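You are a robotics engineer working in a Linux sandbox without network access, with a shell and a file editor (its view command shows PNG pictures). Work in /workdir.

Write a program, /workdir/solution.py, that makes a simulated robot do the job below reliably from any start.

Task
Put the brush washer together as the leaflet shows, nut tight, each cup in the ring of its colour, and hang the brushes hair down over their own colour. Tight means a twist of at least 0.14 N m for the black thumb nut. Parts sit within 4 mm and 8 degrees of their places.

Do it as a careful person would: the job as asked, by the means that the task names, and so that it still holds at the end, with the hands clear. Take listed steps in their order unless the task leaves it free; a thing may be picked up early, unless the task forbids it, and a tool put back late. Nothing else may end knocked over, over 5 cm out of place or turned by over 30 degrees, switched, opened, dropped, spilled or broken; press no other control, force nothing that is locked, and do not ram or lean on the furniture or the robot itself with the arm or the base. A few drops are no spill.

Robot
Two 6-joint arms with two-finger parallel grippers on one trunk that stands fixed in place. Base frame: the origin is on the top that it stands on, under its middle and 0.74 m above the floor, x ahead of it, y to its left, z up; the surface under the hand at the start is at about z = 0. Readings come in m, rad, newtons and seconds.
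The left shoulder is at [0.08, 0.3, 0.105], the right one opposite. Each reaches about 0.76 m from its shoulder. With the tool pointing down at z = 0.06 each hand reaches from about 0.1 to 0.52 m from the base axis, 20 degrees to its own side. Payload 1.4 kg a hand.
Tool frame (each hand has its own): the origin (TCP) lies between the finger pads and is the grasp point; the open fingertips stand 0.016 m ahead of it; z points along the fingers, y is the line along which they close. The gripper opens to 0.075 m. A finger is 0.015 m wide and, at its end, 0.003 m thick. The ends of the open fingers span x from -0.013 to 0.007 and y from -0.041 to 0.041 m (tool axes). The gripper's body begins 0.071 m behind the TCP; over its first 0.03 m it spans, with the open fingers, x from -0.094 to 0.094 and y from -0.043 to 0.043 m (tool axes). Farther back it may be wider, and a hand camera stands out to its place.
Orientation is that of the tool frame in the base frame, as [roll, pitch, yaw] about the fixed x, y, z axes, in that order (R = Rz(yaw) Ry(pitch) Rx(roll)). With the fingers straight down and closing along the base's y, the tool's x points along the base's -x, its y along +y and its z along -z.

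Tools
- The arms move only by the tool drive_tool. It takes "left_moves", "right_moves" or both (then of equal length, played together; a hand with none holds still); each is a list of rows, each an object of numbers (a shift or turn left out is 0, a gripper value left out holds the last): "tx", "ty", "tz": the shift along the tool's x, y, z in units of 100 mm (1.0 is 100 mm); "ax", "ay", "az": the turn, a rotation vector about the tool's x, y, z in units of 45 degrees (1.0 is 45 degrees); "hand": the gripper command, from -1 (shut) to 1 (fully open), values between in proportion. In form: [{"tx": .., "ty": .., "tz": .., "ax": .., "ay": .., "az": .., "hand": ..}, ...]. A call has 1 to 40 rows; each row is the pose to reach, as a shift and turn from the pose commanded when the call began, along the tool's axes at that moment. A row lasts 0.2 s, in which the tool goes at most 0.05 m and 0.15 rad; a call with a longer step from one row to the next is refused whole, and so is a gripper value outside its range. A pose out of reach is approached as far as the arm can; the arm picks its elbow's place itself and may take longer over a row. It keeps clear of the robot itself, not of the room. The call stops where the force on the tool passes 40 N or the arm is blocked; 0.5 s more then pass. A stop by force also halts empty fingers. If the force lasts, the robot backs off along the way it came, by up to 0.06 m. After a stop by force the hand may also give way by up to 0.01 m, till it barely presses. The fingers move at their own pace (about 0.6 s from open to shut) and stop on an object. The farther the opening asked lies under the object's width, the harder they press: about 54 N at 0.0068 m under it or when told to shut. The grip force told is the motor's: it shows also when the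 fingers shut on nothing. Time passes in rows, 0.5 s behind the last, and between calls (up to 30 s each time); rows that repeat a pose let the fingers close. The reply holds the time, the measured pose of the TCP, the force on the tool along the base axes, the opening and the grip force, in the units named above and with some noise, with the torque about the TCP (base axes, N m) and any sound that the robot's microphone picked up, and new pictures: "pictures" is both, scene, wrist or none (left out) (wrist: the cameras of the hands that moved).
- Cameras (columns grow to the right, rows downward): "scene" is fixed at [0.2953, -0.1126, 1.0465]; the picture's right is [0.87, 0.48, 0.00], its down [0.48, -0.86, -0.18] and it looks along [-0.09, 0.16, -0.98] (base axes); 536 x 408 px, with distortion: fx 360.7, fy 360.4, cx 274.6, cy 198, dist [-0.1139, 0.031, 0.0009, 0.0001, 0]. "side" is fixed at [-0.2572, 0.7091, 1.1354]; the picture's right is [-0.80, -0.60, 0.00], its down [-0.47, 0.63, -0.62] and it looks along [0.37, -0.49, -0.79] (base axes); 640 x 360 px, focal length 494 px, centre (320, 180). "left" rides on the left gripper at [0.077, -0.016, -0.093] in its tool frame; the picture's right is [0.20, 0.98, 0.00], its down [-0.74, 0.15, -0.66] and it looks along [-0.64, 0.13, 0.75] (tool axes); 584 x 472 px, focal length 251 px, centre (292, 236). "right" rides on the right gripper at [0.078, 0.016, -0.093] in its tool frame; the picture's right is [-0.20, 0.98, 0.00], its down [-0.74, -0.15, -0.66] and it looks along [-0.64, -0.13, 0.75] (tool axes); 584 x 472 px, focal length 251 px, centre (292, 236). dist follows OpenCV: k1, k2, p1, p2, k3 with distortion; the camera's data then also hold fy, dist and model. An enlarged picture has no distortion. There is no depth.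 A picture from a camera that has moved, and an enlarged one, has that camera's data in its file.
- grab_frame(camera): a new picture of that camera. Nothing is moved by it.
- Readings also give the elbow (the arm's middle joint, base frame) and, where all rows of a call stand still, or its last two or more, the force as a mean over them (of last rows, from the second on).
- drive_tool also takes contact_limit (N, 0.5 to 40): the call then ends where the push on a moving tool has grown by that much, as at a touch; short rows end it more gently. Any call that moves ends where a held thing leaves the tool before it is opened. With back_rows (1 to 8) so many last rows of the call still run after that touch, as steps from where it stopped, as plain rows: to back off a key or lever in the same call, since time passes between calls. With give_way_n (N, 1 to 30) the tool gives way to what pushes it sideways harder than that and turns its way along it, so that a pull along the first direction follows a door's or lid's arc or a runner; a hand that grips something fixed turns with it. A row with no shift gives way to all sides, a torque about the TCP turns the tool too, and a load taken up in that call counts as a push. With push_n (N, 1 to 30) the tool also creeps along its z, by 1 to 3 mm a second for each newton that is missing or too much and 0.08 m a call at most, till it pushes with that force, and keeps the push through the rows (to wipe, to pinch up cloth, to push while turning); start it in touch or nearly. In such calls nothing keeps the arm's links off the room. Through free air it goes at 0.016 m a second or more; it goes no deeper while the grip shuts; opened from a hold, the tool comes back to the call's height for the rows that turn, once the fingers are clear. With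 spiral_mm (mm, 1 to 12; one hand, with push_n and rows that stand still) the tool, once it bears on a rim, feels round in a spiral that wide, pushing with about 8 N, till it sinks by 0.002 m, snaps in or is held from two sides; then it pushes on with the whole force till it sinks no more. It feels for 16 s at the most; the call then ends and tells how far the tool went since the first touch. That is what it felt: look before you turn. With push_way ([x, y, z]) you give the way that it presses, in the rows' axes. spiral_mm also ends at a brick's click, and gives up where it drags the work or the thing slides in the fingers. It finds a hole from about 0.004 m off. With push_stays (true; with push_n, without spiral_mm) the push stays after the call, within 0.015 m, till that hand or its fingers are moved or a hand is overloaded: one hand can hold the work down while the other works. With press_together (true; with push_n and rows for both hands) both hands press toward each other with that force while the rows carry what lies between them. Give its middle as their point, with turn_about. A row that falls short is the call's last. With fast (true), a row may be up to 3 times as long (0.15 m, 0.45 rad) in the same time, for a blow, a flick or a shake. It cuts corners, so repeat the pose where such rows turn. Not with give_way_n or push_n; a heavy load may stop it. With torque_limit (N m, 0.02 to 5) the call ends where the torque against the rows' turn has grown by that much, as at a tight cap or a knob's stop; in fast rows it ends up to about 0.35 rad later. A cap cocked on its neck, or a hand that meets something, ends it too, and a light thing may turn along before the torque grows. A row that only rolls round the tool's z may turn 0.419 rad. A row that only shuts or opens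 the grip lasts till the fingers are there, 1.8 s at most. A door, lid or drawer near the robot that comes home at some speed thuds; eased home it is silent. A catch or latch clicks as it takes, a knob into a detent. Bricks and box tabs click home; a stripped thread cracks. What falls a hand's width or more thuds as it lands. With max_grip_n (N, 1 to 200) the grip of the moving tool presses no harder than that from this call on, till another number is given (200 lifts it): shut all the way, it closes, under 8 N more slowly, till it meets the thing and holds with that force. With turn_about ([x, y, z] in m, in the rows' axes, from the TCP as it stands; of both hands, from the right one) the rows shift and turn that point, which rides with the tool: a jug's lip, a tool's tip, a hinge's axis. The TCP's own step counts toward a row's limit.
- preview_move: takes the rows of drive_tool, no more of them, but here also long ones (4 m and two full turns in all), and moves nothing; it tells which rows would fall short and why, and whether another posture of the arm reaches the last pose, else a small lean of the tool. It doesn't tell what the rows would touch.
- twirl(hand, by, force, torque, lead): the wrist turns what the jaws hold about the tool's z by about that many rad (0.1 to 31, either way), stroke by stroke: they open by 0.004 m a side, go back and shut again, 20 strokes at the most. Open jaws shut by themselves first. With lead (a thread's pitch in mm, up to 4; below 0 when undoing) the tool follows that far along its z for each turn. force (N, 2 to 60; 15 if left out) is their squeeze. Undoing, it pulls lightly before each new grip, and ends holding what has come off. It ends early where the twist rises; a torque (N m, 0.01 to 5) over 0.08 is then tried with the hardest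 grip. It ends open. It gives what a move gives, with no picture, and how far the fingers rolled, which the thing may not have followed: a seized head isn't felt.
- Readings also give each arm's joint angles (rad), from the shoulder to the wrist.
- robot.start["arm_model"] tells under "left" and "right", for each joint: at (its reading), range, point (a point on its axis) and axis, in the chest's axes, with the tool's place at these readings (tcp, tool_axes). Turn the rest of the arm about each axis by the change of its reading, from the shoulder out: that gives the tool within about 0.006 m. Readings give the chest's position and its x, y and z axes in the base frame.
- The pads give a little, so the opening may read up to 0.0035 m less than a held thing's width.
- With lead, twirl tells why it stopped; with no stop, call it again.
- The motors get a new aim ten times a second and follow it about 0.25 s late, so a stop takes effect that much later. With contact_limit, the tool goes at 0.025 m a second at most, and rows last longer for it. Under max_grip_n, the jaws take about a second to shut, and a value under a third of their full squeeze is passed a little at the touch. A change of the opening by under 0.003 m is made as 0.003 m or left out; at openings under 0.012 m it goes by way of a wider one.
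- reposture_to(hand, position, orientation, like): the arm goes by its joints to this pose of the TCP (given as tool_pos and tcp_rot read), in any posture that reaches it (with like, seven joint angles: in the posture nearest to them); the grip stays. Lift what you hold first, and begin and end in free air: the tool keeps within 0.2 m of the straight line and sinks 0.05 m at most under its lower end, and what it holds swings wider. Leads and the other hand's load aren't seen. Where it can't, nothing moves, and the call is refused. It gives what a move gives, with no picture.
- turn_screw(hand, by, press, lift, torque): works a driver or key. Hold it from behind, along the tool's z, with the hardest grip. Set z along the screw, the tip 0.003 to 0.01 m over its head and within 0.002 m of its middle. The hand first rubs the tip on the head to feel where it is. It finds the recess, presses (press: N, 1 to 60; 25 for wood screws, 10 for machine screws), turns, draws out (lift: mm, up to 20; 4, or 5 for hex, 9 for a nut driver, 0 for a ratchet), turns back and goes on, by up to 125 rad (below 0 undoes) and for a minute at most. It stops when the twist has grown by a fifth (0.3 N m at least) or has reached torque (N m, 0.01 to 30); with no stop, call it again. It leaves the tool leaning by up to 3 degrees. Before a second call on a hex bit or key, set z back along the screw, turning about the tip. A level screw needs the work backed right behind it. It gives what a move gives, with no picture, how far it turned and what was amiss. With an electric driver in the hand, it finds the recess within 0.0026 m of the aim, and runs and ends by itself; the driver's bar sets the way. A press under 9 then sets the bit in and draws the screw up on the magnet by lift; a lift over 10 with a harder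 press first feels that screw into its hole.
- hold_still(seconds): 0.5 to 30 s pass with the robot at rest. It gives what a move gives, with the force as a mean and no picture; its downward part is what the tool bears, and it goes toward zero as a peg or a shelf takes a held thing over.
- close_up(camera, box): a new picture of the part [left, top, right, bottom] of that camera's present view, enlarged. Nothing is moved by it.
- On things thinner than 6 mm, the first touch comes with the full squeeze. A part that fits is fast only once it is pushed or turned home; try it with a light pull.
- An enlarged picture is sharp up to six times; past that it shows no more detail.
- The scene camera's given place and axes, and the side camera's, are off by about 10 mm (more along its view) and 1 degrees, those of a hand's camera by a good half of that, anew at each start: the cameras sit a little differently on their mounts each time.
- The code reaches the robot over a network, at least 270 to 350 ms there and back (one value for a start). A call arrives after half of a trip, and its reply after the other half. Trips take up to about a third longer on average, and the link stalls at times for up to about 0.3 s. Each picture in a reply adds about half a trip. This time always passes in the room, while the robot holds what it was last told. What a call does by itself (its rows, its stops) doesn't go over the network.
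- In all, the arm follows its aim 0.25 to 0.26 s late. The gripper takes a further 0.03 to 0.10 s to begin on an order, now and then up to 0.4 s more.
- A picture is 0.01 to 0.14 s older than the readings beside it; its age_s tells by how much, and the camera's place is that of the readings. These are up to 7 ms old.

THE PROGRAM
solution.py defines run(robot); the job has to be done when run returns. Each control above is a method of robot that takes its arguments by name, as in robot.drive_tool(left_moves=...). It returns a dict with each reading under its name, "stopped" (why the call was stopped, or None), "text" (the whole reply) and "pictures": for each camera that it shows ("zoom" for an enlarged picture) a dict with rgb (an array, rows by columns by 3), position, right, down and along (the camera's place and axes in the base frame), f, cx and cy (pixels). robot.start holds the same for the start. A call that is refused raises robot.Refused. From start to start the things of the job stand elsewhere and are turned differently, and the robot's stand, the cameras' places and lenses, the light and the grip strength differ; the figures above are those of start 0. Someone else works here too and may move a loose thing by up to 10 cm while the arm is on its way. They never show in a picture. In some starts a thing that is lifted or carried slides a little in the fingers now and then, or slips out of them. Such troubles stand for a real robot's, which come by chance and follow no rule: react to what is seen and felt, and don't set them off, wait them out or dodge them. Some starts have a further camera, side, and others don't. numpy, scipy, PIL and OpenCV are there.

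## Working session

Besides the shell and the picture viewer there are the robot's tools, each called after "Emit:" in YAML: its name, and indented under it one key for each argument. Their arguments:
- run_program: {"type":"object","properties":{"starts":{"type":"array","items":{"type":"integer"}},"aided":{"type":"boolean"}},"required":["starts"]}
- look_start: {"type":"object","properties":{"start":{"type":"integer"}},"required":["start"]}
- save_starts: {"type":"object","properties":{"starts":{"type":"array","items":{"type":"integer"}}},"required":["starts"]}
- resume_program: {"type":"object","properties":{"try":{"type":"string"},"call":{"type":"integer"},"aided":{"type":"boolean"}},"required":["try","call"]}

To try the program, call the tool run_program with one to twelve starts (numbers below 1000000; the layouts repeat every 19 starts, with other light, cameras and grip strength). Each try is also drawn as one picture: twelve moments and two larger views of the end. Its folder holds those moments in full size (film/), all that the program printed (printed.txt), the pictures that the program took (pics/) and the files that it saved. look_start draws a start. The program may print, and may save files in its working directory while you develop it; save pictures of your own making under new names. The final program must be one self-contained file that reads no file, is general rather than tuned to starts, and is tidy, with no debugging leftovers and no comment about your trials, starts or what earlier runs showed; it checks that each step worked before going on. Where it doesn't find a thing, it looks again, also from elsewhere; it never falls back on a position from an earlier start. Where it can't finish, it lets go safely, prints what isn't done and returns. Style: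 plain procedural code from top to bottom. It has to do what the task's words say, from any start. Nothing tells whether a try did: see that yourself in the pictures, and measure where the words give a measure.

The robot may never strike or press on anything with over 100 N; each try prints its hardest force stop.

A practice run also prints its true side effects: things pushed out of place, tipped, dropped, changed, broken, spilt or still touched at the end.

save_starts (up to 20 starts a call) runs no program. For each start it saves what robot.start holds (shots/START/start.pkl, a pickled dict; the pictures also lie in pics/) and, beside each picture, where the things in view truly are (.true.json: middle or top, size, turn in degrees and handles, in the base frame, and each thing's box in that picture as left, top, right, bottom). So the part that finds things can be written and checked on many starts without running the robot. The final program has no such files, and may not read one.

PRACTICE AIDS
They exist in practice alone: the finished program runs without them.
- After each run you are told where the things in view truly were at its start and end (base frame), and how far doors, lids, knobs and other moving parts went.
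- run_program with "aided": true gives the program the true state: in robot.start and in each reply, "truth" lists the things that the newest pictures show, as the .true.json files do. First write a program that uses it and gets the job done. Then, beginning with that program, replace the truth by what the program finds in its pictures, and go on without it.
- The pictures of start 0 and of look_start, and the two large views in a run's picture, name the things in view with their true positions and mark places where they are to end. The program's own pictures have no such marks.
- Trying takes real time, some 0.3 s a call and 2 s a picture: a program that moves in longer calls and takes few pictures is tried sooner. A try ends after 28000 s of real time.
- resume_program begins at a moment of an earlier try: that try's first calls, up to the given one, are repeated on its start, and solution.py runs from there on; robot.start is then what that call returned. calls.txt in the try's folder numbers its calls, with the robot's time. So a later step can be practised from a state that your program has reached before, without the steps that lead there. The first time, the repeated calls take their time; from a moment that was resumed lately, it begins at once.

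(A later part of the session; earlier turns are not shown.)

Emit:
run_program:
  starts: [135,134,145,146,147,148,149,150,151,152,154,155]
  aided: true

```text
start 135: the program ran to its end; ended at 1731 s after 824 calls; force stops 0; side effects: none; picture: runs/039_start135/film.png
truly, at the start (base frame, m): brush washer base middle [0.331, 0.112, 0.018], turned -91.0 degrees; blue rinsing cup middle [0.09, 0.039, 0.023], turned -96.0 degrees; rinsing grid middle [0.208, -0.177, 0.027], turned 0.0 degrees; blue ringed brush middle [0.215, 0.317, 0.022], turned -89.0 degrees; blue ringed brush middle [0.214, 0.41, 0.022], turned -89.0 degrees; red rinsing cup middle [0.391, -0.074, 0.023], turned -22.0 degrees; rinsing grid middle [0.283, -0.078, 0.027], turned -179.0 degrees; red ringed brush middle [0.216, 0.255, 0.022], turned -89.0 degrees; red ringed brush middle [0.214, 0.379, 0.022], turned -89.0 degrees; yellow rinsing cup middle [0.195, -0.034, 0.023], turned -111.0 degrees; rinsing grid middle [0.475, -0.129, 0.027], turned 77.0 degrees; yellow ringed brush middle [0.216, 0.286, 0.022], turned -89.0 degrees; yellow ringed brush middle [0.215, 0.348, 0.022], turned -89.0 degrees; hexagonal post middle [0.482, 0.143, 0.008], turned 99.0 degrees; three-armed hanger middle [0.522, 0.389, 0.01], turned 167.0 degrees; black thumb nut middle [0.326, -0.145, 0.008], turned -120.0 degrees
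truly, at the end (base frame, m): brush washer base middle [0.331, 0.112, 0.018], turned -91.0 degrees; blue rinsing cup middle [0.383, 0.111, 0.035], turned 113.0 degrees; rinsing grid middle [0.306, 0.155, 0.043], turned -16.0 degrees; blue ringed brush middle [0.381, 0.092, 0.129], turned -153.0 degrees; blue ringed brush middle [0.384, 0.122, 0.129], turned -5.0 degrees; red rinsing cup middle [0.306, 0.156, 0.035], turned -8.0 degrees; rinsing grid middle [0.303, 0.066, 0.043], turned -44.0 degrees; red ringed brush middle [0.322, 0.165, 0.129], turned 33.0 degrees; red ringed brush middle [0.295, 0.153, 0.129], turned 71.0 degrees; yellow rinsing cup middle [0.304, 0.067, 0.035], turned 125.0 degrees; rinsing grid middle [0.383, 0.111, 0.043], turned 164.0 degrees; yellow ringed brush middle [0.289, 0.078, 0.129], turned 161.0 degrees; yellow ringed brush middle [0.314, 0.06, 0.129], turned 64.0 degrees; hexagonal post middle [0.331, 0.111, 0.075], turned 29.0 degrees; three-armed hanger middle [0.328, 0.108, 0.116], turned 145.0 degrees; black thumb nut middle [0.331, 0.111, 0.134], turned -132.0 degrees
Trying to fit in the grid for the yellow cup: the grid for the yellow cup does not go into its seat.
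Trying to fit in the first red brush: the first red brush has been moved.
Trying to fit in the first yellow brush: the first yellow brush is not where it was.
Trying to fit in the second yellow brush: the second yellow brush is not where it was.
All done.

start 134: the program ran to its end; ended at 1409 s after 648 calls; force stops 0; side effects: none; picture: runs/039_start134/film.png
truly, at the start (base frame, m): brush washer base middle [0.29, 0.099, 0.018], turned -94.0 degrees; blue rinsing cup middle [0.316, -0.062, 0.023], turned -96.0 degrees; rinsing grid middle [0.104, -0.088, 0.027], turned -24.0 degrees; blue ringed brush middle [0.309, 0.304, 0.022], turned -99.0 degrees; blue ringed brush middle [0.323, 0.396, 0.022], turned -99.0 degrees; red rinsing cup middle [0.393, -0.068, 0.023], turned -90.0 degrees; rinsing grid middle [0.232, -0.087, 0.027], turned 57.0 degrees; red ringed brush middle [0.299, 0.243, 0.022], turned -99.0 degrees; red ringed brush middle [0.318, 0.366, 0.022], turned -99.0 degrees; yellow rinsing cup middle [0.102, 0.072, 0.023], turned -96.0 degrees; rinsing grid middle [0.4, -0.187, 0.027], turned -147.0 degrees; yellow ringed brush middle [0.304, 0.274, 0.022], turned -99.0 degrees; yellow ringed brush middle [0.313, 0.335, 0.022], turned -99.0 degrees; hexagonal post middle [0.427, 0.115, 0.008], turned 91.0 degrees; three-armed hanger middle [0.503, 0.334, 0.01], turned 95.0 degrees; black thumb nut middle [0.444, 0.009, 0.008], turned -129.0 degrees
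truly, at the end (base frame, m): brush washer base middle [0.29, 0.099, 0.018], turned -94.0 degrees; blue rinsing cup middle [0.341, 0.095, 0.035], turned -84.0 degrees; rinsing grid middle [0.267, 0.147, 0.043], turned -57.0 degrees; blue ringed brush middle [0.344, 0.109, 0.129], turned -2.0 degrees; blue ringed brush middle [0.341, 0.079, 0.129], turned 85.0 degrees; red rinsing cup middle [0.267, 0.146, 0.035], turned -3.0 degrees; rinsing grid middle [0.341, 0.097, 0.043], turned -22.0 degrees; red ringed brush middle [0.283, 0.153, 0.129], turned -4.0 degrees; red ringed brush middle [0.255, 0.14, 0.129], turned 85.0 degrees; yellow rinsing cup middle [0.261, 0.057, 0.035], turned -23.0 degrees; rinsing grid middle [0.262, 0.057, 0.043], turned -120.0 degrees; yellow ringed brush middle [0.248, 0.066, 0.129], turned 85.0 degrees; yellow ringed brush middle [0.272, 0.049, 0.129], turned 86.0 degrees; hexagonal post middle [0.29, 0.099, 0.075], turned -94.0 degrees; three-armed hanger middle [0.288, 0.104, 0.116], turned 25.0 degrees; black thumb nut middle [0.29, 0.099, 0.134], turned 136.0 degrees
Trying to fit in the second red brush: the second red brush has been moved.
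All done.

start 145: the program ran to its end; ended at 1440 s after 652 calls; force stops 0; side effects: none; picture: runs/039_start145/film.png
truly, at the start (base frame, m): brush washer base middle [0.325, 0.1, 0.018], turned -90.0 degrees; blue rinsing cup middle [0.376, -0.043, 0.023], turned -3.0 degrees; rinsing grid middle [0.289, -0.156, 0.027], turned -90.0 degrees; blue ringed brush middle [0.305, 0.286, 0.022], turned -95.0 degrees; blue ringed brush middle [0.313, 0.378, 0.022], turned -95.0 degrees; red rinsing cup middle [0.398, -0.124, 0.023], turned -163.0 degrees; rinsing grid middle [0.152, 0.055, 0.027], turned 79.0 degrees; red ringed brush middle [0.3, 0.224, 0.022], turned -95.0 degrees; red ringed brush middle [0.311, 0.348, 0.022], turned -95.0 degrees; yellow rinsing cup middle [0.092, -0.1, 0.023], turned -148.0 degrees; rinsing grid middle [0.489, -0.151, 0.027], turned -161.0 degrees; yellow ringed brush middle [0.303, 0.255, 0.022], turned -95.0 degrees; yellow ringed brush middle [0.308, 0.317, 0.022], turned -95.0 degrees; hexagonal post middle [0.489, 0.044, 0.008], turned 80.0 degrees; three-armed hanger middle [0.495, 0.359, 0.01], turned -86.0 degrees; black thumb nut middle [0.163, -0.022, 0.008], turned 125.0 degrees
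truly, at the end (base frame, m): brush washer base middle [0.325, 0.1, 0.018], turned -90.0 degrees; blue rinsing cup middle [0.377, 0.1, 0.035], turned 27.0 degrees; rinsing grid middle [0.3, 0.145, 0.043], turned -105.0 degrees; blue ringed brush middle [0.376, 0.114, 0.129], turned 0.0 degrees; blue ringed brush middle [0.377, 0.084, 0.129], turned 118.0 degrees; red rinsing cup middle [0.299, 0.145, 0.035], turned 166.0 degrees; rinsing grid middle [0.376, 0.099, 0.043], turned -56.0 degrees; red ringed brush middle [0.311, 0.153, 0.129], turned 0.0 degrees; red ringed brush middle [0.286, 0.138, 0.129], turned 102.0 degrees; yellow rinsing cup middle [0.298, 0.055, 0.035], turned -103.0 degrees; rinsing grid middle [0.3, 0.055, 0.043], turned -162.0 degrees; yellow ringed brush middle [0.286, 0.062, 0.129], turned 125.0 degrees; yellow ringed brush middle [0.312, 0.047, 0.129], turned 100.0 degrees; hexagonal post middle [0.325, 0.1, 0.075], turned -90.0 degrees; three-armed hanger middle [0.329, 0.1, 0.116], turned -90.0 degrees; black thumb nut middle [0.325, 0.1, 0.134], turned 96.0 degrees
Trying to fit in the grid for the yellow cup: the grid for the yellow cup is not where it was.
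Trying to fit in the second red brush: the second red brush has been moved.
All done.

start 146: the program ran to its end; ended at 1499 s after 674 calls; force stops 0; side effects: none; picture: runs/039_start146/film.png
truly, at the start (base frame, m): brush washer base middle [0.283, 0.056, 0.018], turned -86.0 degrees; blue rinsing cup middle [0.099, 0.026, 0.023], turned -92.0 degrees; rinsing grid middle [0.067, -0.106, 0.027], turned -157.0 degrees; blue ringed brush middle [0.229, 0.269, 0.022], turned -79.0 degrees; blue ringed brush middle [0.211, 0.361, 0.022], turned -79.0 degrees; red rinsing cup middle [0.403, -0.107, 0.023], turned 17.0 degrees; rinsing grid middle [0.222, -0.16, 0.027], turned 41.0 degrees; red ringed brush middle [0.241, 0.209, 0.022], turned -79.0 degrees; red ringed brush middle [0.217, 0.33, 0.022], turned -79.0 degrees; yellow rinsing cup middle [0.341, -0.237, 0.023], turned -180.0 degrees; rinsing grid middle [0.403, -0.328, 0.027], turned -102.0 degrees; yellow ringed brush middle [0.235, 0.239, 0.022], turned -79.0 degrees; yellow ringed brush middle [0.223, 0.3, 0.022], turned -79.0 degrees; hexagonal post middle [0.415, 0.023, 0.008], turned 86.0 degrees; three-armed hanger middle [0.44, 0.291, 0.01], turned 172.0 degrees; black thumb nut middle [0.202, -0.074, 0.008], turned 98.0 degrees
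truly, at the end (base frame, m): brush washer base middle [0.283, 0.056, 0.018], turned -86.0 degrees; blue rinsing cup middle [0.335, 0.058, 0.035], turned 1.0 degrees; rinsing grid middle [0.255, 0.1, 0.043], turned 101.0 degrees; blue ringed brush middle [0.334, 0.074, 0.129], turned 2.0 degrees; blue ringed brush middle [0.335, 0.044, 0.129], turned -153.0 degrees; red rinsing cup middle [0.255, 0.099, 0.035], turned -159.0 degrees; rinsing grid middle [0.335, 0.058, 0.043], turned 179.0 degrees; red ringed brush middle [0.242, 0.091, 0.129], turned 77.0 degrees; red ringed brush middle [0.267, 0.107, 0.129], turned 90.0 degrees; yellow rinsing cup middle [0.26, 0.009, 0.035], turned -90.0 degrees; rinsing grid middle [0.259, 0.009, 0.043], turned 21.0 degrees; yellow ringed brush middle [0.246, 0.017, 0.129], turned 92.0 degrees; yellow ringed brush middle [0.272, 0.003, 0.129], turned 119.0 degrees; hexagonal post middle [0.283, 0.056, 0.075], turned -26.0 degrees; three-armed hanger middle [0.281, 0.052, 0.116], turned 153.0 degrees; black thumb nut middle [0.283, 0.056, 0.134], turned 10.0 degrees
Trying to fit in the first yellow brush: the first yellow brush is not where it was.
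All done.

start 147: the program ran to its end; ended at 1576 s after 707 calls; force stops 0; side effects: none; picture: runs/039_start147/film.png
truly, at the start (base frame, m): brush washer base middle [0.322, 0.105, 0.018], turned -86.0 degrees; blue rinsing cup middle [0.346, -0.076, 0.023], turned 77.0 degrees; rinsing grid middle [0.249, -0.171, 0.027], turned 22.0 degrees; blue ringed brush middle [0.269, 0.31, 0.022], turned -90.0 degrees; blue ringed brush middle [0.27, 0.403, 0.022], turned -90.0 degrees; red rinsing cup middle [0.47, -0.128, 0.023], turned -83.0 degrees; rinsing grid middle [0.458, -0.266, 0.027], turned -91.0 degrees; red ringed brush middle [0.269, 0.248, 0.022], turned -90.0 degrees; red ringed brush middle [0.27, 0.372, 0.022], turned -90.0 degrees; yellow rinsing cup middle [0.138, 0.023, 0.023], turned -124.0 degrees; rinsing grid middle [0.399, -0.155, 0.027], turned 86.0 degrees; yellow ringed brush middle [0.269, 0.279, 0.022], turned -90.0 degrees; yellow ringed brush middle [0.27, 0.341, 0.022], turned -90.0 degrees; hexagonal post middle [0.486, 0.068, 0.008], turned 100.0 degrees; three-armed hanger middle [0.527, 0.355, 0.01], turned 130.0 degrees; black thumb nut middle [0.242, -0.08, 0.008], turned 77.0 degrees
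truly, at the end (base frame, m): brush washer base middle [0.322, 0.105, 0.018], turned -86.0 degrees; blue rinsing cup middle [0.373, 0.108, 0.035], turned 22.0 degrees; rinsing grid middle [0.298, 0.06, 0.043], turned 100.0 degrees; blue ringed brush middle [0.375, 0.094, 0.129], turned -149.0 degrees; blue ringed brush middle [0.372, 0.124, 0.129], turned 9.0 degrees; red rinsing cup middle [0.292, 0.147, 0.035], turned -35.0 degrees; rinsing grid middle [0.373, 0.109, 0.043], turned 3.0 degrees; red ringed brush middle [0.28, 0.14, 0.129], turned 93.0 degrees; red ringed brush middle [0.305, 0.157, 0.129], turned 5.0 degrees; yellow rinsing cup middle [0.299, 0.059, 0.035], turned 43.0 degrees; rinsing grid middle [0.294, 0.147, 0.043], turned 164.0 degrees; yellow ringed brush middle [0.286, 0.065, 0.129], turned 74.0 degrees; yellow ringed brush middle [0.312, 0.052, 0.129], turned 117.0 degrees; hexagonal post middle [0.322, 0.105, 0.075], turned 94.0 degrees; three-armed hanger middle [0.319, 0.109, 0.116], turned 34.0 degrees; black thumb nut middle [0.322, 0.105, 0.134], turned 80.0 degrees
Trying to fit in the first red brush: the first red brush has been moved.
All done.

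start 148: the program ran to its end; ended at 1520 s after 671 calls; force stops 0; side effects: none; picture: runs/039_start148/film.png
truly, at the start (base frame, m): brush washer base middle [0.32, 0.102, 0.018], turned -90.0 degrees; blue rinsing cup middle [0.472, -0.133, 0.023], turned 0.0 degrees; rinsing grid middle [0.193, -0.166, 0.027], turned 179.0 degrees; blue ringed brush middle [0.384, 0.3, 0.022], turned -96.0 degrees; blue ringed brush middle [0.394, 0.392, 0.022], turned -96.0 degrees; red rinsing cup middle [0.139, 0.105, 0.023], turned 65.0 degrees; rinsing grid middle [0.454, -0.224, 0.027], turned 57.0 degrees; red ringed brush middle [0.378, 0.238, 0.022], turned -96.0 degrees; red ringed brush middle [0.39, 0.361, 0.022], turned -96.0 degrees; yellow rinsing cup middle [0.211, -0.045, 0.023], turned 71.0 degrees; rinsing grid middle [0.341, -0.077, 0.027], turned -171.0 degrees; yellow ringed brush middle [0.381, 0.269, 0.022], turned -96.0 degrees; yellow ringed brush middle [0.387, 0.33, 0.022], turned -96.0 degrees; hexagonal post middle [0.485, 0.051, 0.008], turned 79.0 degrees; three-armed hanger middle [0.577, 0.361, 0.01], turned -78.0 degrees; black thumb nut middle [0.442, -0.062, 0.008], turned 35.0 degrees
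truly, at the end (base frame, m): brush washer base middle [0.32, 0.102, 0.018], turned -90.0 degrees; blue rinsing cup middle [0.371, 0.102, 0.035], turned 30.0 degrees; rinsing grid middle [0.37, 0.103, 0.043], turned -106.0 degrees; blue ringed brush middle [0.372, 0.086, 0.129], turned 118.0 degrees; blue ringed brush middle [0.372, 0.116, 0.129], turned -1.0 degrees; red rinsing cup middle [0.293, 0.148, 0.035], turned 65.0 degrees; rinsing grid middle [0.294, 0.058, 0.043], turned 57.0 degrees; red ringed brush middle [0.309, 0.155, 0.129], turned -3.0 degrees; red ringed brush middle [0.282, 0.142, 0.129], turned 118.0 degrees; yellow rinsing cup middle [0.293, 0.057, 0.035], turned -79.0 degrees; rinsing grid middle [0.293, 0.147, 0.043], turned -170.0 degrees; yellow ringed brush middle [0.305, 0.05, 0.129], turned 111.0 degrees; yellow ringed brush middle [0.28, 0.067, 0.129], turned 100.0 degrees; hexagonal post middle [0.32, 0.102, 0.075], turned 30.0 degrees; three-armed hanger middle [0.324, 0.102, 0.116], turned -92.0 degrees; black thumb nut middle [0.32, 0.102, 0.134], turned 96.0 degrees
Trying to fit in the first yellow brush: the first yellow brush has been moved.
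All done.

start 149: the program ran to its end; ended at 1643 s after 755 calls; force stops 0; side effects: none; picture: runs/039_start149/film.png
truly, at the start (base frame, m): brush washer base middle [0.341, 0.089, 0.018], turned -93.0 degrees; blue rinsing cup middle [0.157, -0.049, 0.023], turned 3.0 degrees; rinsing grid middle [0.264, -0.058, 0.027], turned 61.0 degrees; blue ringed brush middle [0.233, 0.307, 0.022], turned -78.0 degrees; blue ringed brush middle [0.214, 0.398, 0.022], turned -78.0 degrees; red rinsing cup middle [0.376, -0.061, 0.023], turned -162.0 degrees; rinsing grid middle [0.249, -0.166, 0.027], turned 133.0 degrees; red ringed brush middle [0.245, 0.247, 0.022], turned -78.0 degrees; red ringed brush middle [0.22, 0.368, 0.022], turned -78.0 degrees; yellow rinsing cup middle [0.156, 0.068, 0.023], turned 104.0 degrees; rinsing grid middle [0.493, 0.031, 0.027], turned -151.0 degrees; yellow ringed brush middle [0.239, 0.277, 0.022], turned -78.0 degrees; yellow ringed brush middle [0.226, 0.338, 0.022], turned -78.0 degrees; hexagonal post middle [0.49, 0.142, 0.008], turned 78.0 degrees; three-armed hanger middle [0.458, 0.383, 0.01], turned -16.0 degrees; black thumb nut middle [0.466, -0.068, 0.008], turned 19.0 degrees
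truly, at the end (base frame, m): brush washer base middle [0.341, 0.089, 0.018], turned -93.0 degrees; blue rinsing cup middle [0.393, 0.086, 0.035], turned 169.0 degrees; rinsing grid middle [0.313, 0.046, 0.043], turned 89.0 degrees; blue ringed brush middle [0.393, 0.072, 0.129], turned 28.0 degrees; blue ringed brush middle [0.394, 0.102, 0.129], turned -36.0 degrees; red rinsing cup middle [0.317, 0.135, 0.035], turned -164.0 degrees; rinsing grid middle [0.318, 0.135, 0.043], turned 115.0 degrees; red ringed brush middle [0.331, 0.142, 0.129], turned -5.0 degrees; red ringed brush middle [0.304, 0.128, 0.129], turned 57.0 degrees; yellow rinsing cup middle [0.313, 0.045, 0.035], turned -93.0 degrees; rinsing grid middle [0.392, 0.086, 0.043], turned 117.0 degrees; yellow ringed brush middle [0.327, 0.037, 0.129], turned 150.0 degrees; yellow ringed brush middle [0.301, 0.053, 0.129], turned 96.0 degrees; hexagonal post middle [0.341, 0.089, 0.075], turned 29.0 degrees; three-armed hanger middle [0.346, 0.089, 0.116], turned -92.0 degrees; black thumb nut middle [0.341, 0.089, 0.134], turned 47.0 degrees
Trying to fit in the blue cup: the blue cup has slipped out of the fingers.
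Trying to fit in the blue cup: the blue cup does not go into its seat.
Trying to fit in the post: the post has slipped out of the fingers.
All done.

start 150: the program ran to its end; ended at 1542 s after 691 calls; force stops 0; side effects: none; picture: runs/039_start150/film.png
truly, at the start (base frame, m): brush washer base middle [0.341, 0.095, 0.018], turned -85.0 degrees; blue rinsing cup middle [0.388, -0.063, 0.023], turned -76.0 degrees; rinsing grid middle [0.163, -0.177, 0.027], turned 151.0 degrees; blue ringed brush middle [0.293, 0.304, 0.022], turned -91.0 degrees; blue ringed brush middle [0.294, 0.397, 0.022], turned -91.0 degrees; red rinsing cup middle [0.479, -0.061, 0.023], turned -65.0 degrees; rinsing grid middle [0.233, -0.087, 0.027], turned -31.0 degrees; red ringed brush middle [0.292, 0.242, 0.022], turned -91.0 degrees; red ringed brush middle [0.293, 0.366, 0.022], turned -91.0 degrees; yellow rinsing cup middle [0.15, 0.002, 0.023], turned 61.0 degrees; rinsing grid middle [0.326, -0.147, 0.027], turned -165.0 degrees; yellow ringed brush middle [0.292, 0.273, 0.022], turned -91.0 degrees; yellow ringed brush middle [0.293, 0.335, 0.022], turned -91.0 degrees; hexagonal post middle [0.471, 0.16, 0.008], turned 86.0 degrees; three-armed hanger middle [0.525, 0.36, 0.01], turned -33.0 degrees; black thumb nut middle [0.486, -0.184, 0.008], turned -162.0 degrees
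truly, at the end (base frame, m): brush washer base middle [0.341, 0.095, 0.018], turned -85.0 degrees; blue rinsing cup middle [0.393, 0.099, 0.035], turned -71.0 degrees; rinsing grid middle [0.393, 0.098, 0.043], turned 157.0 degrees; blue ringed brush middle [0.394, 0.086, 0.129], turned 5.0 degrees; blue ringed brush middle [0.391, 0.115, 0.129], turned 1.0 degrees; red rinsing cup middle [0.312, 0.137, 0.035], turned 0.0 degrees; rinsing grid middle [0.32, 0.049, 0.043], turned 34.0 degrees; red ringed brush middle [0.323, 0.146, 0.129], turned 2.0 degrees; red ringed brush middle [0.299, 0.129, 0.129], turned 96.0 degrees; yellow rinsing cup middle [0.319, 0.049, 0.035], turned -54.0 degrees; rinsing grid middle [0.313, 0.137, 0.043], turned -146.0 degrees; yellow ringed brush middle [0.306, 0.054, 0.129], turned 103.0 degrees; yellow ringed brush middle [0.333, 0.041, 0.129], turned 124.0 degrees; hexagonal post middle [0.341, 0.095, 0.075], turned 35.0 degrees; three-armed hanger middle [0.346, 0.096, 0.116], turned -84.0 degrees; black thumb nut middle [0.341, 0.095, 0.134], turned -82.0 degrees
Trying to fit in the hanger: the hanger has slipped out of the fingers.
Trying to fit in the second yellow brush: the second yellow brush is not where it was.
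All done.

start 151: the program ran to its end; ended at 1484 s after 673 calls; force stops 0; side effects: none; picture: runs/039_start151/film.png
truly, at the start (base frame, m): brush washer base middle [0.337, 0.199, 0.018], turned -88.0 degrees; blue rinsing cup middle [0.364, 0.013, 0.023], turned -172.0 degrees; rinsing grid middle [0.128, 0.044, 0.027], turned -117.0 degrees; blue ringed brush middle [0.205, 0.413, 0.022], turned -94.0 degrees; blue ringed brush middle [0.211, 0.505, 0.022], turned -94.0 degrees; red rinsing cup middle [0.485, 0.108, 0.023], turned 153.0 degrees; rinsing grid middle [0.26, -0.073, 0.027], turned -92.0 degrees; red ringed brush middle [0.2, 0.351, 0.022], turned -94.0 degrees; red ringed brush middle [0.209, 0.475, 0.022], turned -94.0 degrees; yellow rinsing cup middle [0.215, 0.042, 0.023], turned 8.0 degrees; rinsing grid middle [0.467, -0.023, 0.027], turned 163.0 degrees; yellow ringed brush middle [0.203, 0.382, 0.022], turned -94.0 degrees; yellow ringed brush middle [0.207, 0.444, 0.022], turned -94.0 degrees; hexagonal post middle [0.486, 0.23, 0.008], turned 70.0 degrees; three-armed hanger middle [0.446, 0.392, 0.01], turned 76.0 degrees; black thumb nut middle [0.191, 0.216, 0.008], turned 114.0 degrees
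truly, at the end (base frame, m): brush washer base middle [0.324, 0.147, 0.018], turned -89.0 degrees; blue rinsing cup middle [0.376, 0.148, 0.035], turned 128.0 degrees; rinsing grid middle [0.296, 0.192, 0.043], turned -86.0 degrees; blue ringed brush middle [0.376, 0.163, 0.129], turned 12.0 degrees; blue ringed brush middle [0.376, 0.133, 0.129], turned 2.0 degrees; red rinsing cup middle [0.297, 0.191, 0.035], turned 123.0 degrees; rinsing grid middle [0.375, 0.148, 0.043], turned 179.0 degrees; red ringed brush middle [0.309, 0.2, 0.129], turned -28.0 degrees; red ringed brush middle [0.283, 0.184, 0.129], turned 101.0 degrees; yellow rinsing cup middle [0.299, 0.102, 0.035], turned 113.0 degrees; rinsing grid middle [0.3, 0.103, 0.043], turned -136.0 degrees; yellow ringed brush middle [0.287, 0.108, 0.129], turned 81.0 degrees; yellow ringed brush middle [0.312, 0.094, 0.129], turned 108.0 degrees; hexagonal post middle [0.324, 0.147, 0.075], turned 31.0 degrees; three-armed hanger middle [0.322, 0.151, 0.116], turned 32.0 degrees; black thumb nut middle [0.324, 0.147, 0.134], turned 27.0 degrees
Trying to calibrate the left arm: the views of the base do not agree.
Trying to fit in the yellow cup: the yellow cup has slipped out of the fingers.
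Trying to fit in the second blue brush: the second blue brush is not where it was.
All done.

start 152: the program ran to its end; ended at 1496 s after 711 calls; force stops 0; side effects: none; picture: runs/039_start152/film.png
truly, at the start (base frame, m): brush washer base middle [0.306, 0.1, 0.018], turned -93.0 degrees; blue rinsing cup middle [0.41, -0.17, 0.023], turned 78.0 degrees; rinsing grid middle [0.192, -0.039, 0.027], turned -84.0 degrees; blue ringed brush middle [0.305, 0.317, 0.022], turned -83.0 degrees; blue ringed brush middle [0.293, 0.409, 0.022], turned -83.0 degrees; red rinsing cup middle [0.474, -0.075, 0.023], turned -148.0 degrees; rinsing grid middle [0.289, -0.131, 0.027], turned 5.0 degrees; red ringed brush middle [0.312, 0.255, 0.022], turned -83.0 degrees; red ringed brush middle [0.297, 0.378, 0.022], turned -83.0 degrees; yellow rinsing cup middle [0.153, -0.136, 0.023], turned 59.0 degrees; rinsing grid middle [0.487, -0.177, 0.027], turned 164.0 degrees; yellow ringed brush middle [0.308, 0.286, 0.022], turned -83.0 degrees; yellow ringed brush middle [0.301, 0.348, 0.022], turned -83.0 degrees; hexagonal post middle [0.447, 0.224, 0.008], turned 84.0 degrees; three-armed hanger middle [0.501, 0.397, 0.01], turned -130.0 degrees; black thumb nut middle [0.144, 0.182, 0.008], turned -5.0 degrees
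truly, at the end (base frame, m): brush washer base middle [0.306, 0.1, 0.018], turned -94.0 degrees; blue rinsing cup middle [0.357, 0.098, 0.035], turned 16.0 degrees; rinsing grid middle [0.283, 0.145, 0.043], turned -41.0 degrees; blue ringed brush middle [0.358, 0.112, 0.129], turned -3.0 degrees; blue ringed brush middle [0.357, 0.083, 0.129], turned -2.0 degrees; red rinsing cup middle [0.282, 0.146, 0.035], turned -135.0 degrees; rinsing grid middle [0.276, 0.059, 0.043], turned -12.0 degrees; red ringed brush middle [0.269, 0.14, 0.129], turned 97.0 degrees; red ringed brush middle [0.295, 0.154, 0.129], turned -2.0 degrees; yellow rinsing cup middle [0.277, 0.058, 0.035], turned 115.0 degrees; rinsing grid middle [0.358, 0.098, 0.043], turned 176.0 degrees; yellow ringed brush middle [0.265, 0.065, 0.129], turned 96.0 degrees; yellow ringed brush middle [0.29, 0.049, 0.129], turned 97.0 degrees; hexagonal post middle [0.306, 0.1, 0.075], turned 27.0 degrees; three-armed hanger middle [0.303, 0.096, 0.116], turned 147.0 degrees; black thumb nut middle [0.306, 0.1, 0.134], turned 22.0 degrees
Trying to fit in the nut: the nut does not go into its seat.
Trying to fit in the second yellow brush: the second yellow brush has been moved.
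All done.

start 154: the program ran to its end; ended at 1528 s after 693 calls; force stops 0; side effects: none; picture: runs/039_start154/film.png
truly, at the start (base frame, m): brush washer base middle [0.331, 0.112, 0.018], turned -91.0 degrees; blue rinsing cup middle [0.09, 0.039, 0.023], turned -96.0 degrees; rinsing grid middle [0.208, -0.177, 0.027], turned 0.0 degrees; blue ringed brush middle [0.215, 0.317, 0.022], turned -89.0 degrees; blue ringed brush middle [0.214, 0.41, 0.022], turned -89.0 degrees; red rinsing cup middle [0.391, -0.074, 0.023], turned -22.0 degrees; rinsing grid middle [0.283, -0.078, 0.027], turned -179.0 degrees; red ringed brush middle [0.216, 0.255, 0.022], turned -89.0 degrees; red ringed brush middle [0.214, 0.379, 0.022], turned -89.0 degrees; yellow rinsing cup middle [0.195, -0.034, 0.023], turned -111.0 degrees; rinsing grid middle [0.475, -0.129, 0.027], turned 77.0 degrees; yellow ringed brush middle [0.216, 0.286, 0.022], turned -89.0 degrees; yellow ringed brush middle [0.215, 0.348, 0.022], turned -89.0 degrees; hexagonal post middle [0.482, 0.143, 0.008], turned 99.0 degrees; three-armed hanger middle [0.522, 0.389, 0.01], turned 167.0 degrees; black thumb nut middle [0.326, -0.145, 0.008], turned -120.0 degrees
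truly, at the end (base frame, m): brush washer base middle [0.331, 0.112, 0.018], turned -91.0 degrees; blue rinsing cup middle [0.382, 0.112, 0.035], turned 128.0 degrees; rinsing grid middle [0.304, 0.068, 0.043], turned 88.0 degrees; blue ringed brush middle [0.382, 0.126, 0.129], turned -145.0 degrees; blue ringed brush middle [0.382, 0.096, 0.129], turned 0.0 degrees; red rinsing cup middle [0.306, 0.157, 0.035], turned -36.0 degrees; rinsing grid middle [0.306, 0.158, 0.043], turned 165.0 degrees; red ringed brush middle [0.318, 0.164, 0.129], turned 155.0 degrees; red ringed brush middle [0.293, 0.149, 0.129], turned 70.0 degrees; yellow rinsing cup middle [0.304, 0.067, 0.035], turned 128.0 degrees; rinsing grid middle [0.382, 0.113, 0.043], turned 75.0 degrees; yellow ringed brush middle [0.317, 0.059, 0.129], turned 152.0 degrees; yellow ringed brush middle [0.292, 0.074, 0.129], turned 63.0 degrees; hexagonal post middle [0.331, 0.112, 0.075], turned -91.0 degrees; three-armed hanger middle [0.329, 0.108, 0.116], turned 150.0 degrees; black thumb nut middle [0.331, 0.112, 0.134], turned -126.0 degrees
Trying to fit in the second red brush: the second red brush is not where it was.
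All done.

start 155: the program ran to its end; ended at 1375 s after 646 calls; force stops 0; side effects: none; picture: runs/039_start155/film.png
truly, at the start (base frame, m): brush washer base middle [0.325, 0.2, 0.018], turned -90.0 degrees; blue rinsing cup middle [0.335, 0.007, 0.023], turned -45.0 degrees; rinsing grid middle [0.196, -0.101, 0.027], turned 55.0 degrees; blue ringed brush middle [0.292, 0.417, 0.022], turned -104.0 degrees; blue ringed brush middle [0.314, 0.507, 0.022], turned -104.0 degrees; red rinsing cup middle [0.082, 0.076, 0.023], turned -160.0 degrees; rinsing grid middle [0.34, -0.088, 0.027], turned -90.0 degrees; red ringed brush middle [0.277, 0.357, 0.022], turned -104.0 degrees; red ringed brush middle [0.307, 0.477, 0.022], turned -104.0 degrees; yellow rinsing cup middle [0.171, 0.151, 0.023], turned -113.0 degrees; rinsing grid middle [0.429, 0.031, 0.027], turned 51.0 degrees; yellow ringed brush middle [0.285, 0.387, 0.022], turned -104.0 degrees; yellow ringed brush middle [0.3, 0.447, 0.022], turned -104.0 degrees; hexagonal post middle [0.453, 0.267, 0.008], turned 87.0 degrees; three-armed hanger middle [0.535, 0.46, 0.01], turned 9.0 degrees; black thumb nut middle [0.447, -0.098, 0.008], turned -37.0 degrees
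truly, at the end (base frame, m): brush washer base middle [0.325, 0.2, 0.018], turned -90.0 degrees; blue rinsing cup middle [0.377, 0.199, 0.035], turned 90.0 degrees; rinsing grid middle [0.299, 0.245, 0.043], turned 100.0 degrees; blue ringed brush middle [0.377, 0.214, 0.129], turned 28.0 degrees; blue ringed brush middle [0.377, 0.184, 0.129], turned 32.0 degrees; red rinsing cup middle [0.299, 0.244, 0.035], turned 111.0 degrees; rinsing grid middle [0.298, 0.156, 0.043], turned 16.0 degrees; red ringed brush middle [0.313, 0.253, 0.129], turned 30.0 degrees; red ringed brush middle [0.287, 0.239, 0.129], turned 31.0 degrees; yellow rinsing cup middle [0.299, 0.156, 0.035], turned -97.0 degrees; rinsing grid middle [0.376, 0.2, 0.043], turned -39.0 degrees; yellow ringed brush middle [0.311, 0.148, 0.129], turned 108.0 degrees; yellow ringed brush middle [0.286, 0.164, 0.129], turned 108.0 degrees; hexagonal post middle [0.325, 0.2, 0.075], turned 30.0 degrees; three-armed hanger middle [0.323, 0.204, 0.116], turned 29.0 degrees; black thumb nut middle [0.325, 0.2, 0.134], turned -65.0 degrees
Trying to fit in the first yellow brush: the first yellow brush is not where it was.
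All done.
```

```bash
cd /workdir; cat dev/final.sh; diff -r src /tmp/src_039 && echo same; wc -l src/*
```

```text
#!/bin/bash
cat /workdir/src/*.py | grep -v '#DEV$' > ${1:-/workdir/solution.py}
python3 -m py_compile ${1:-/workdir/solution.py} && echo built
same
   103 src/1_head.py
   169 src/2_arm.py
   292 src/3_room.py
   239 src/4a_outline.py
   195 src/4b_sight.py
   309 src/4c_find.py
   198 src/5_plan.py
    99 src/5b_calib.py
   609 src/6_job.py
    57 src/7_run.py
  2270 total
```

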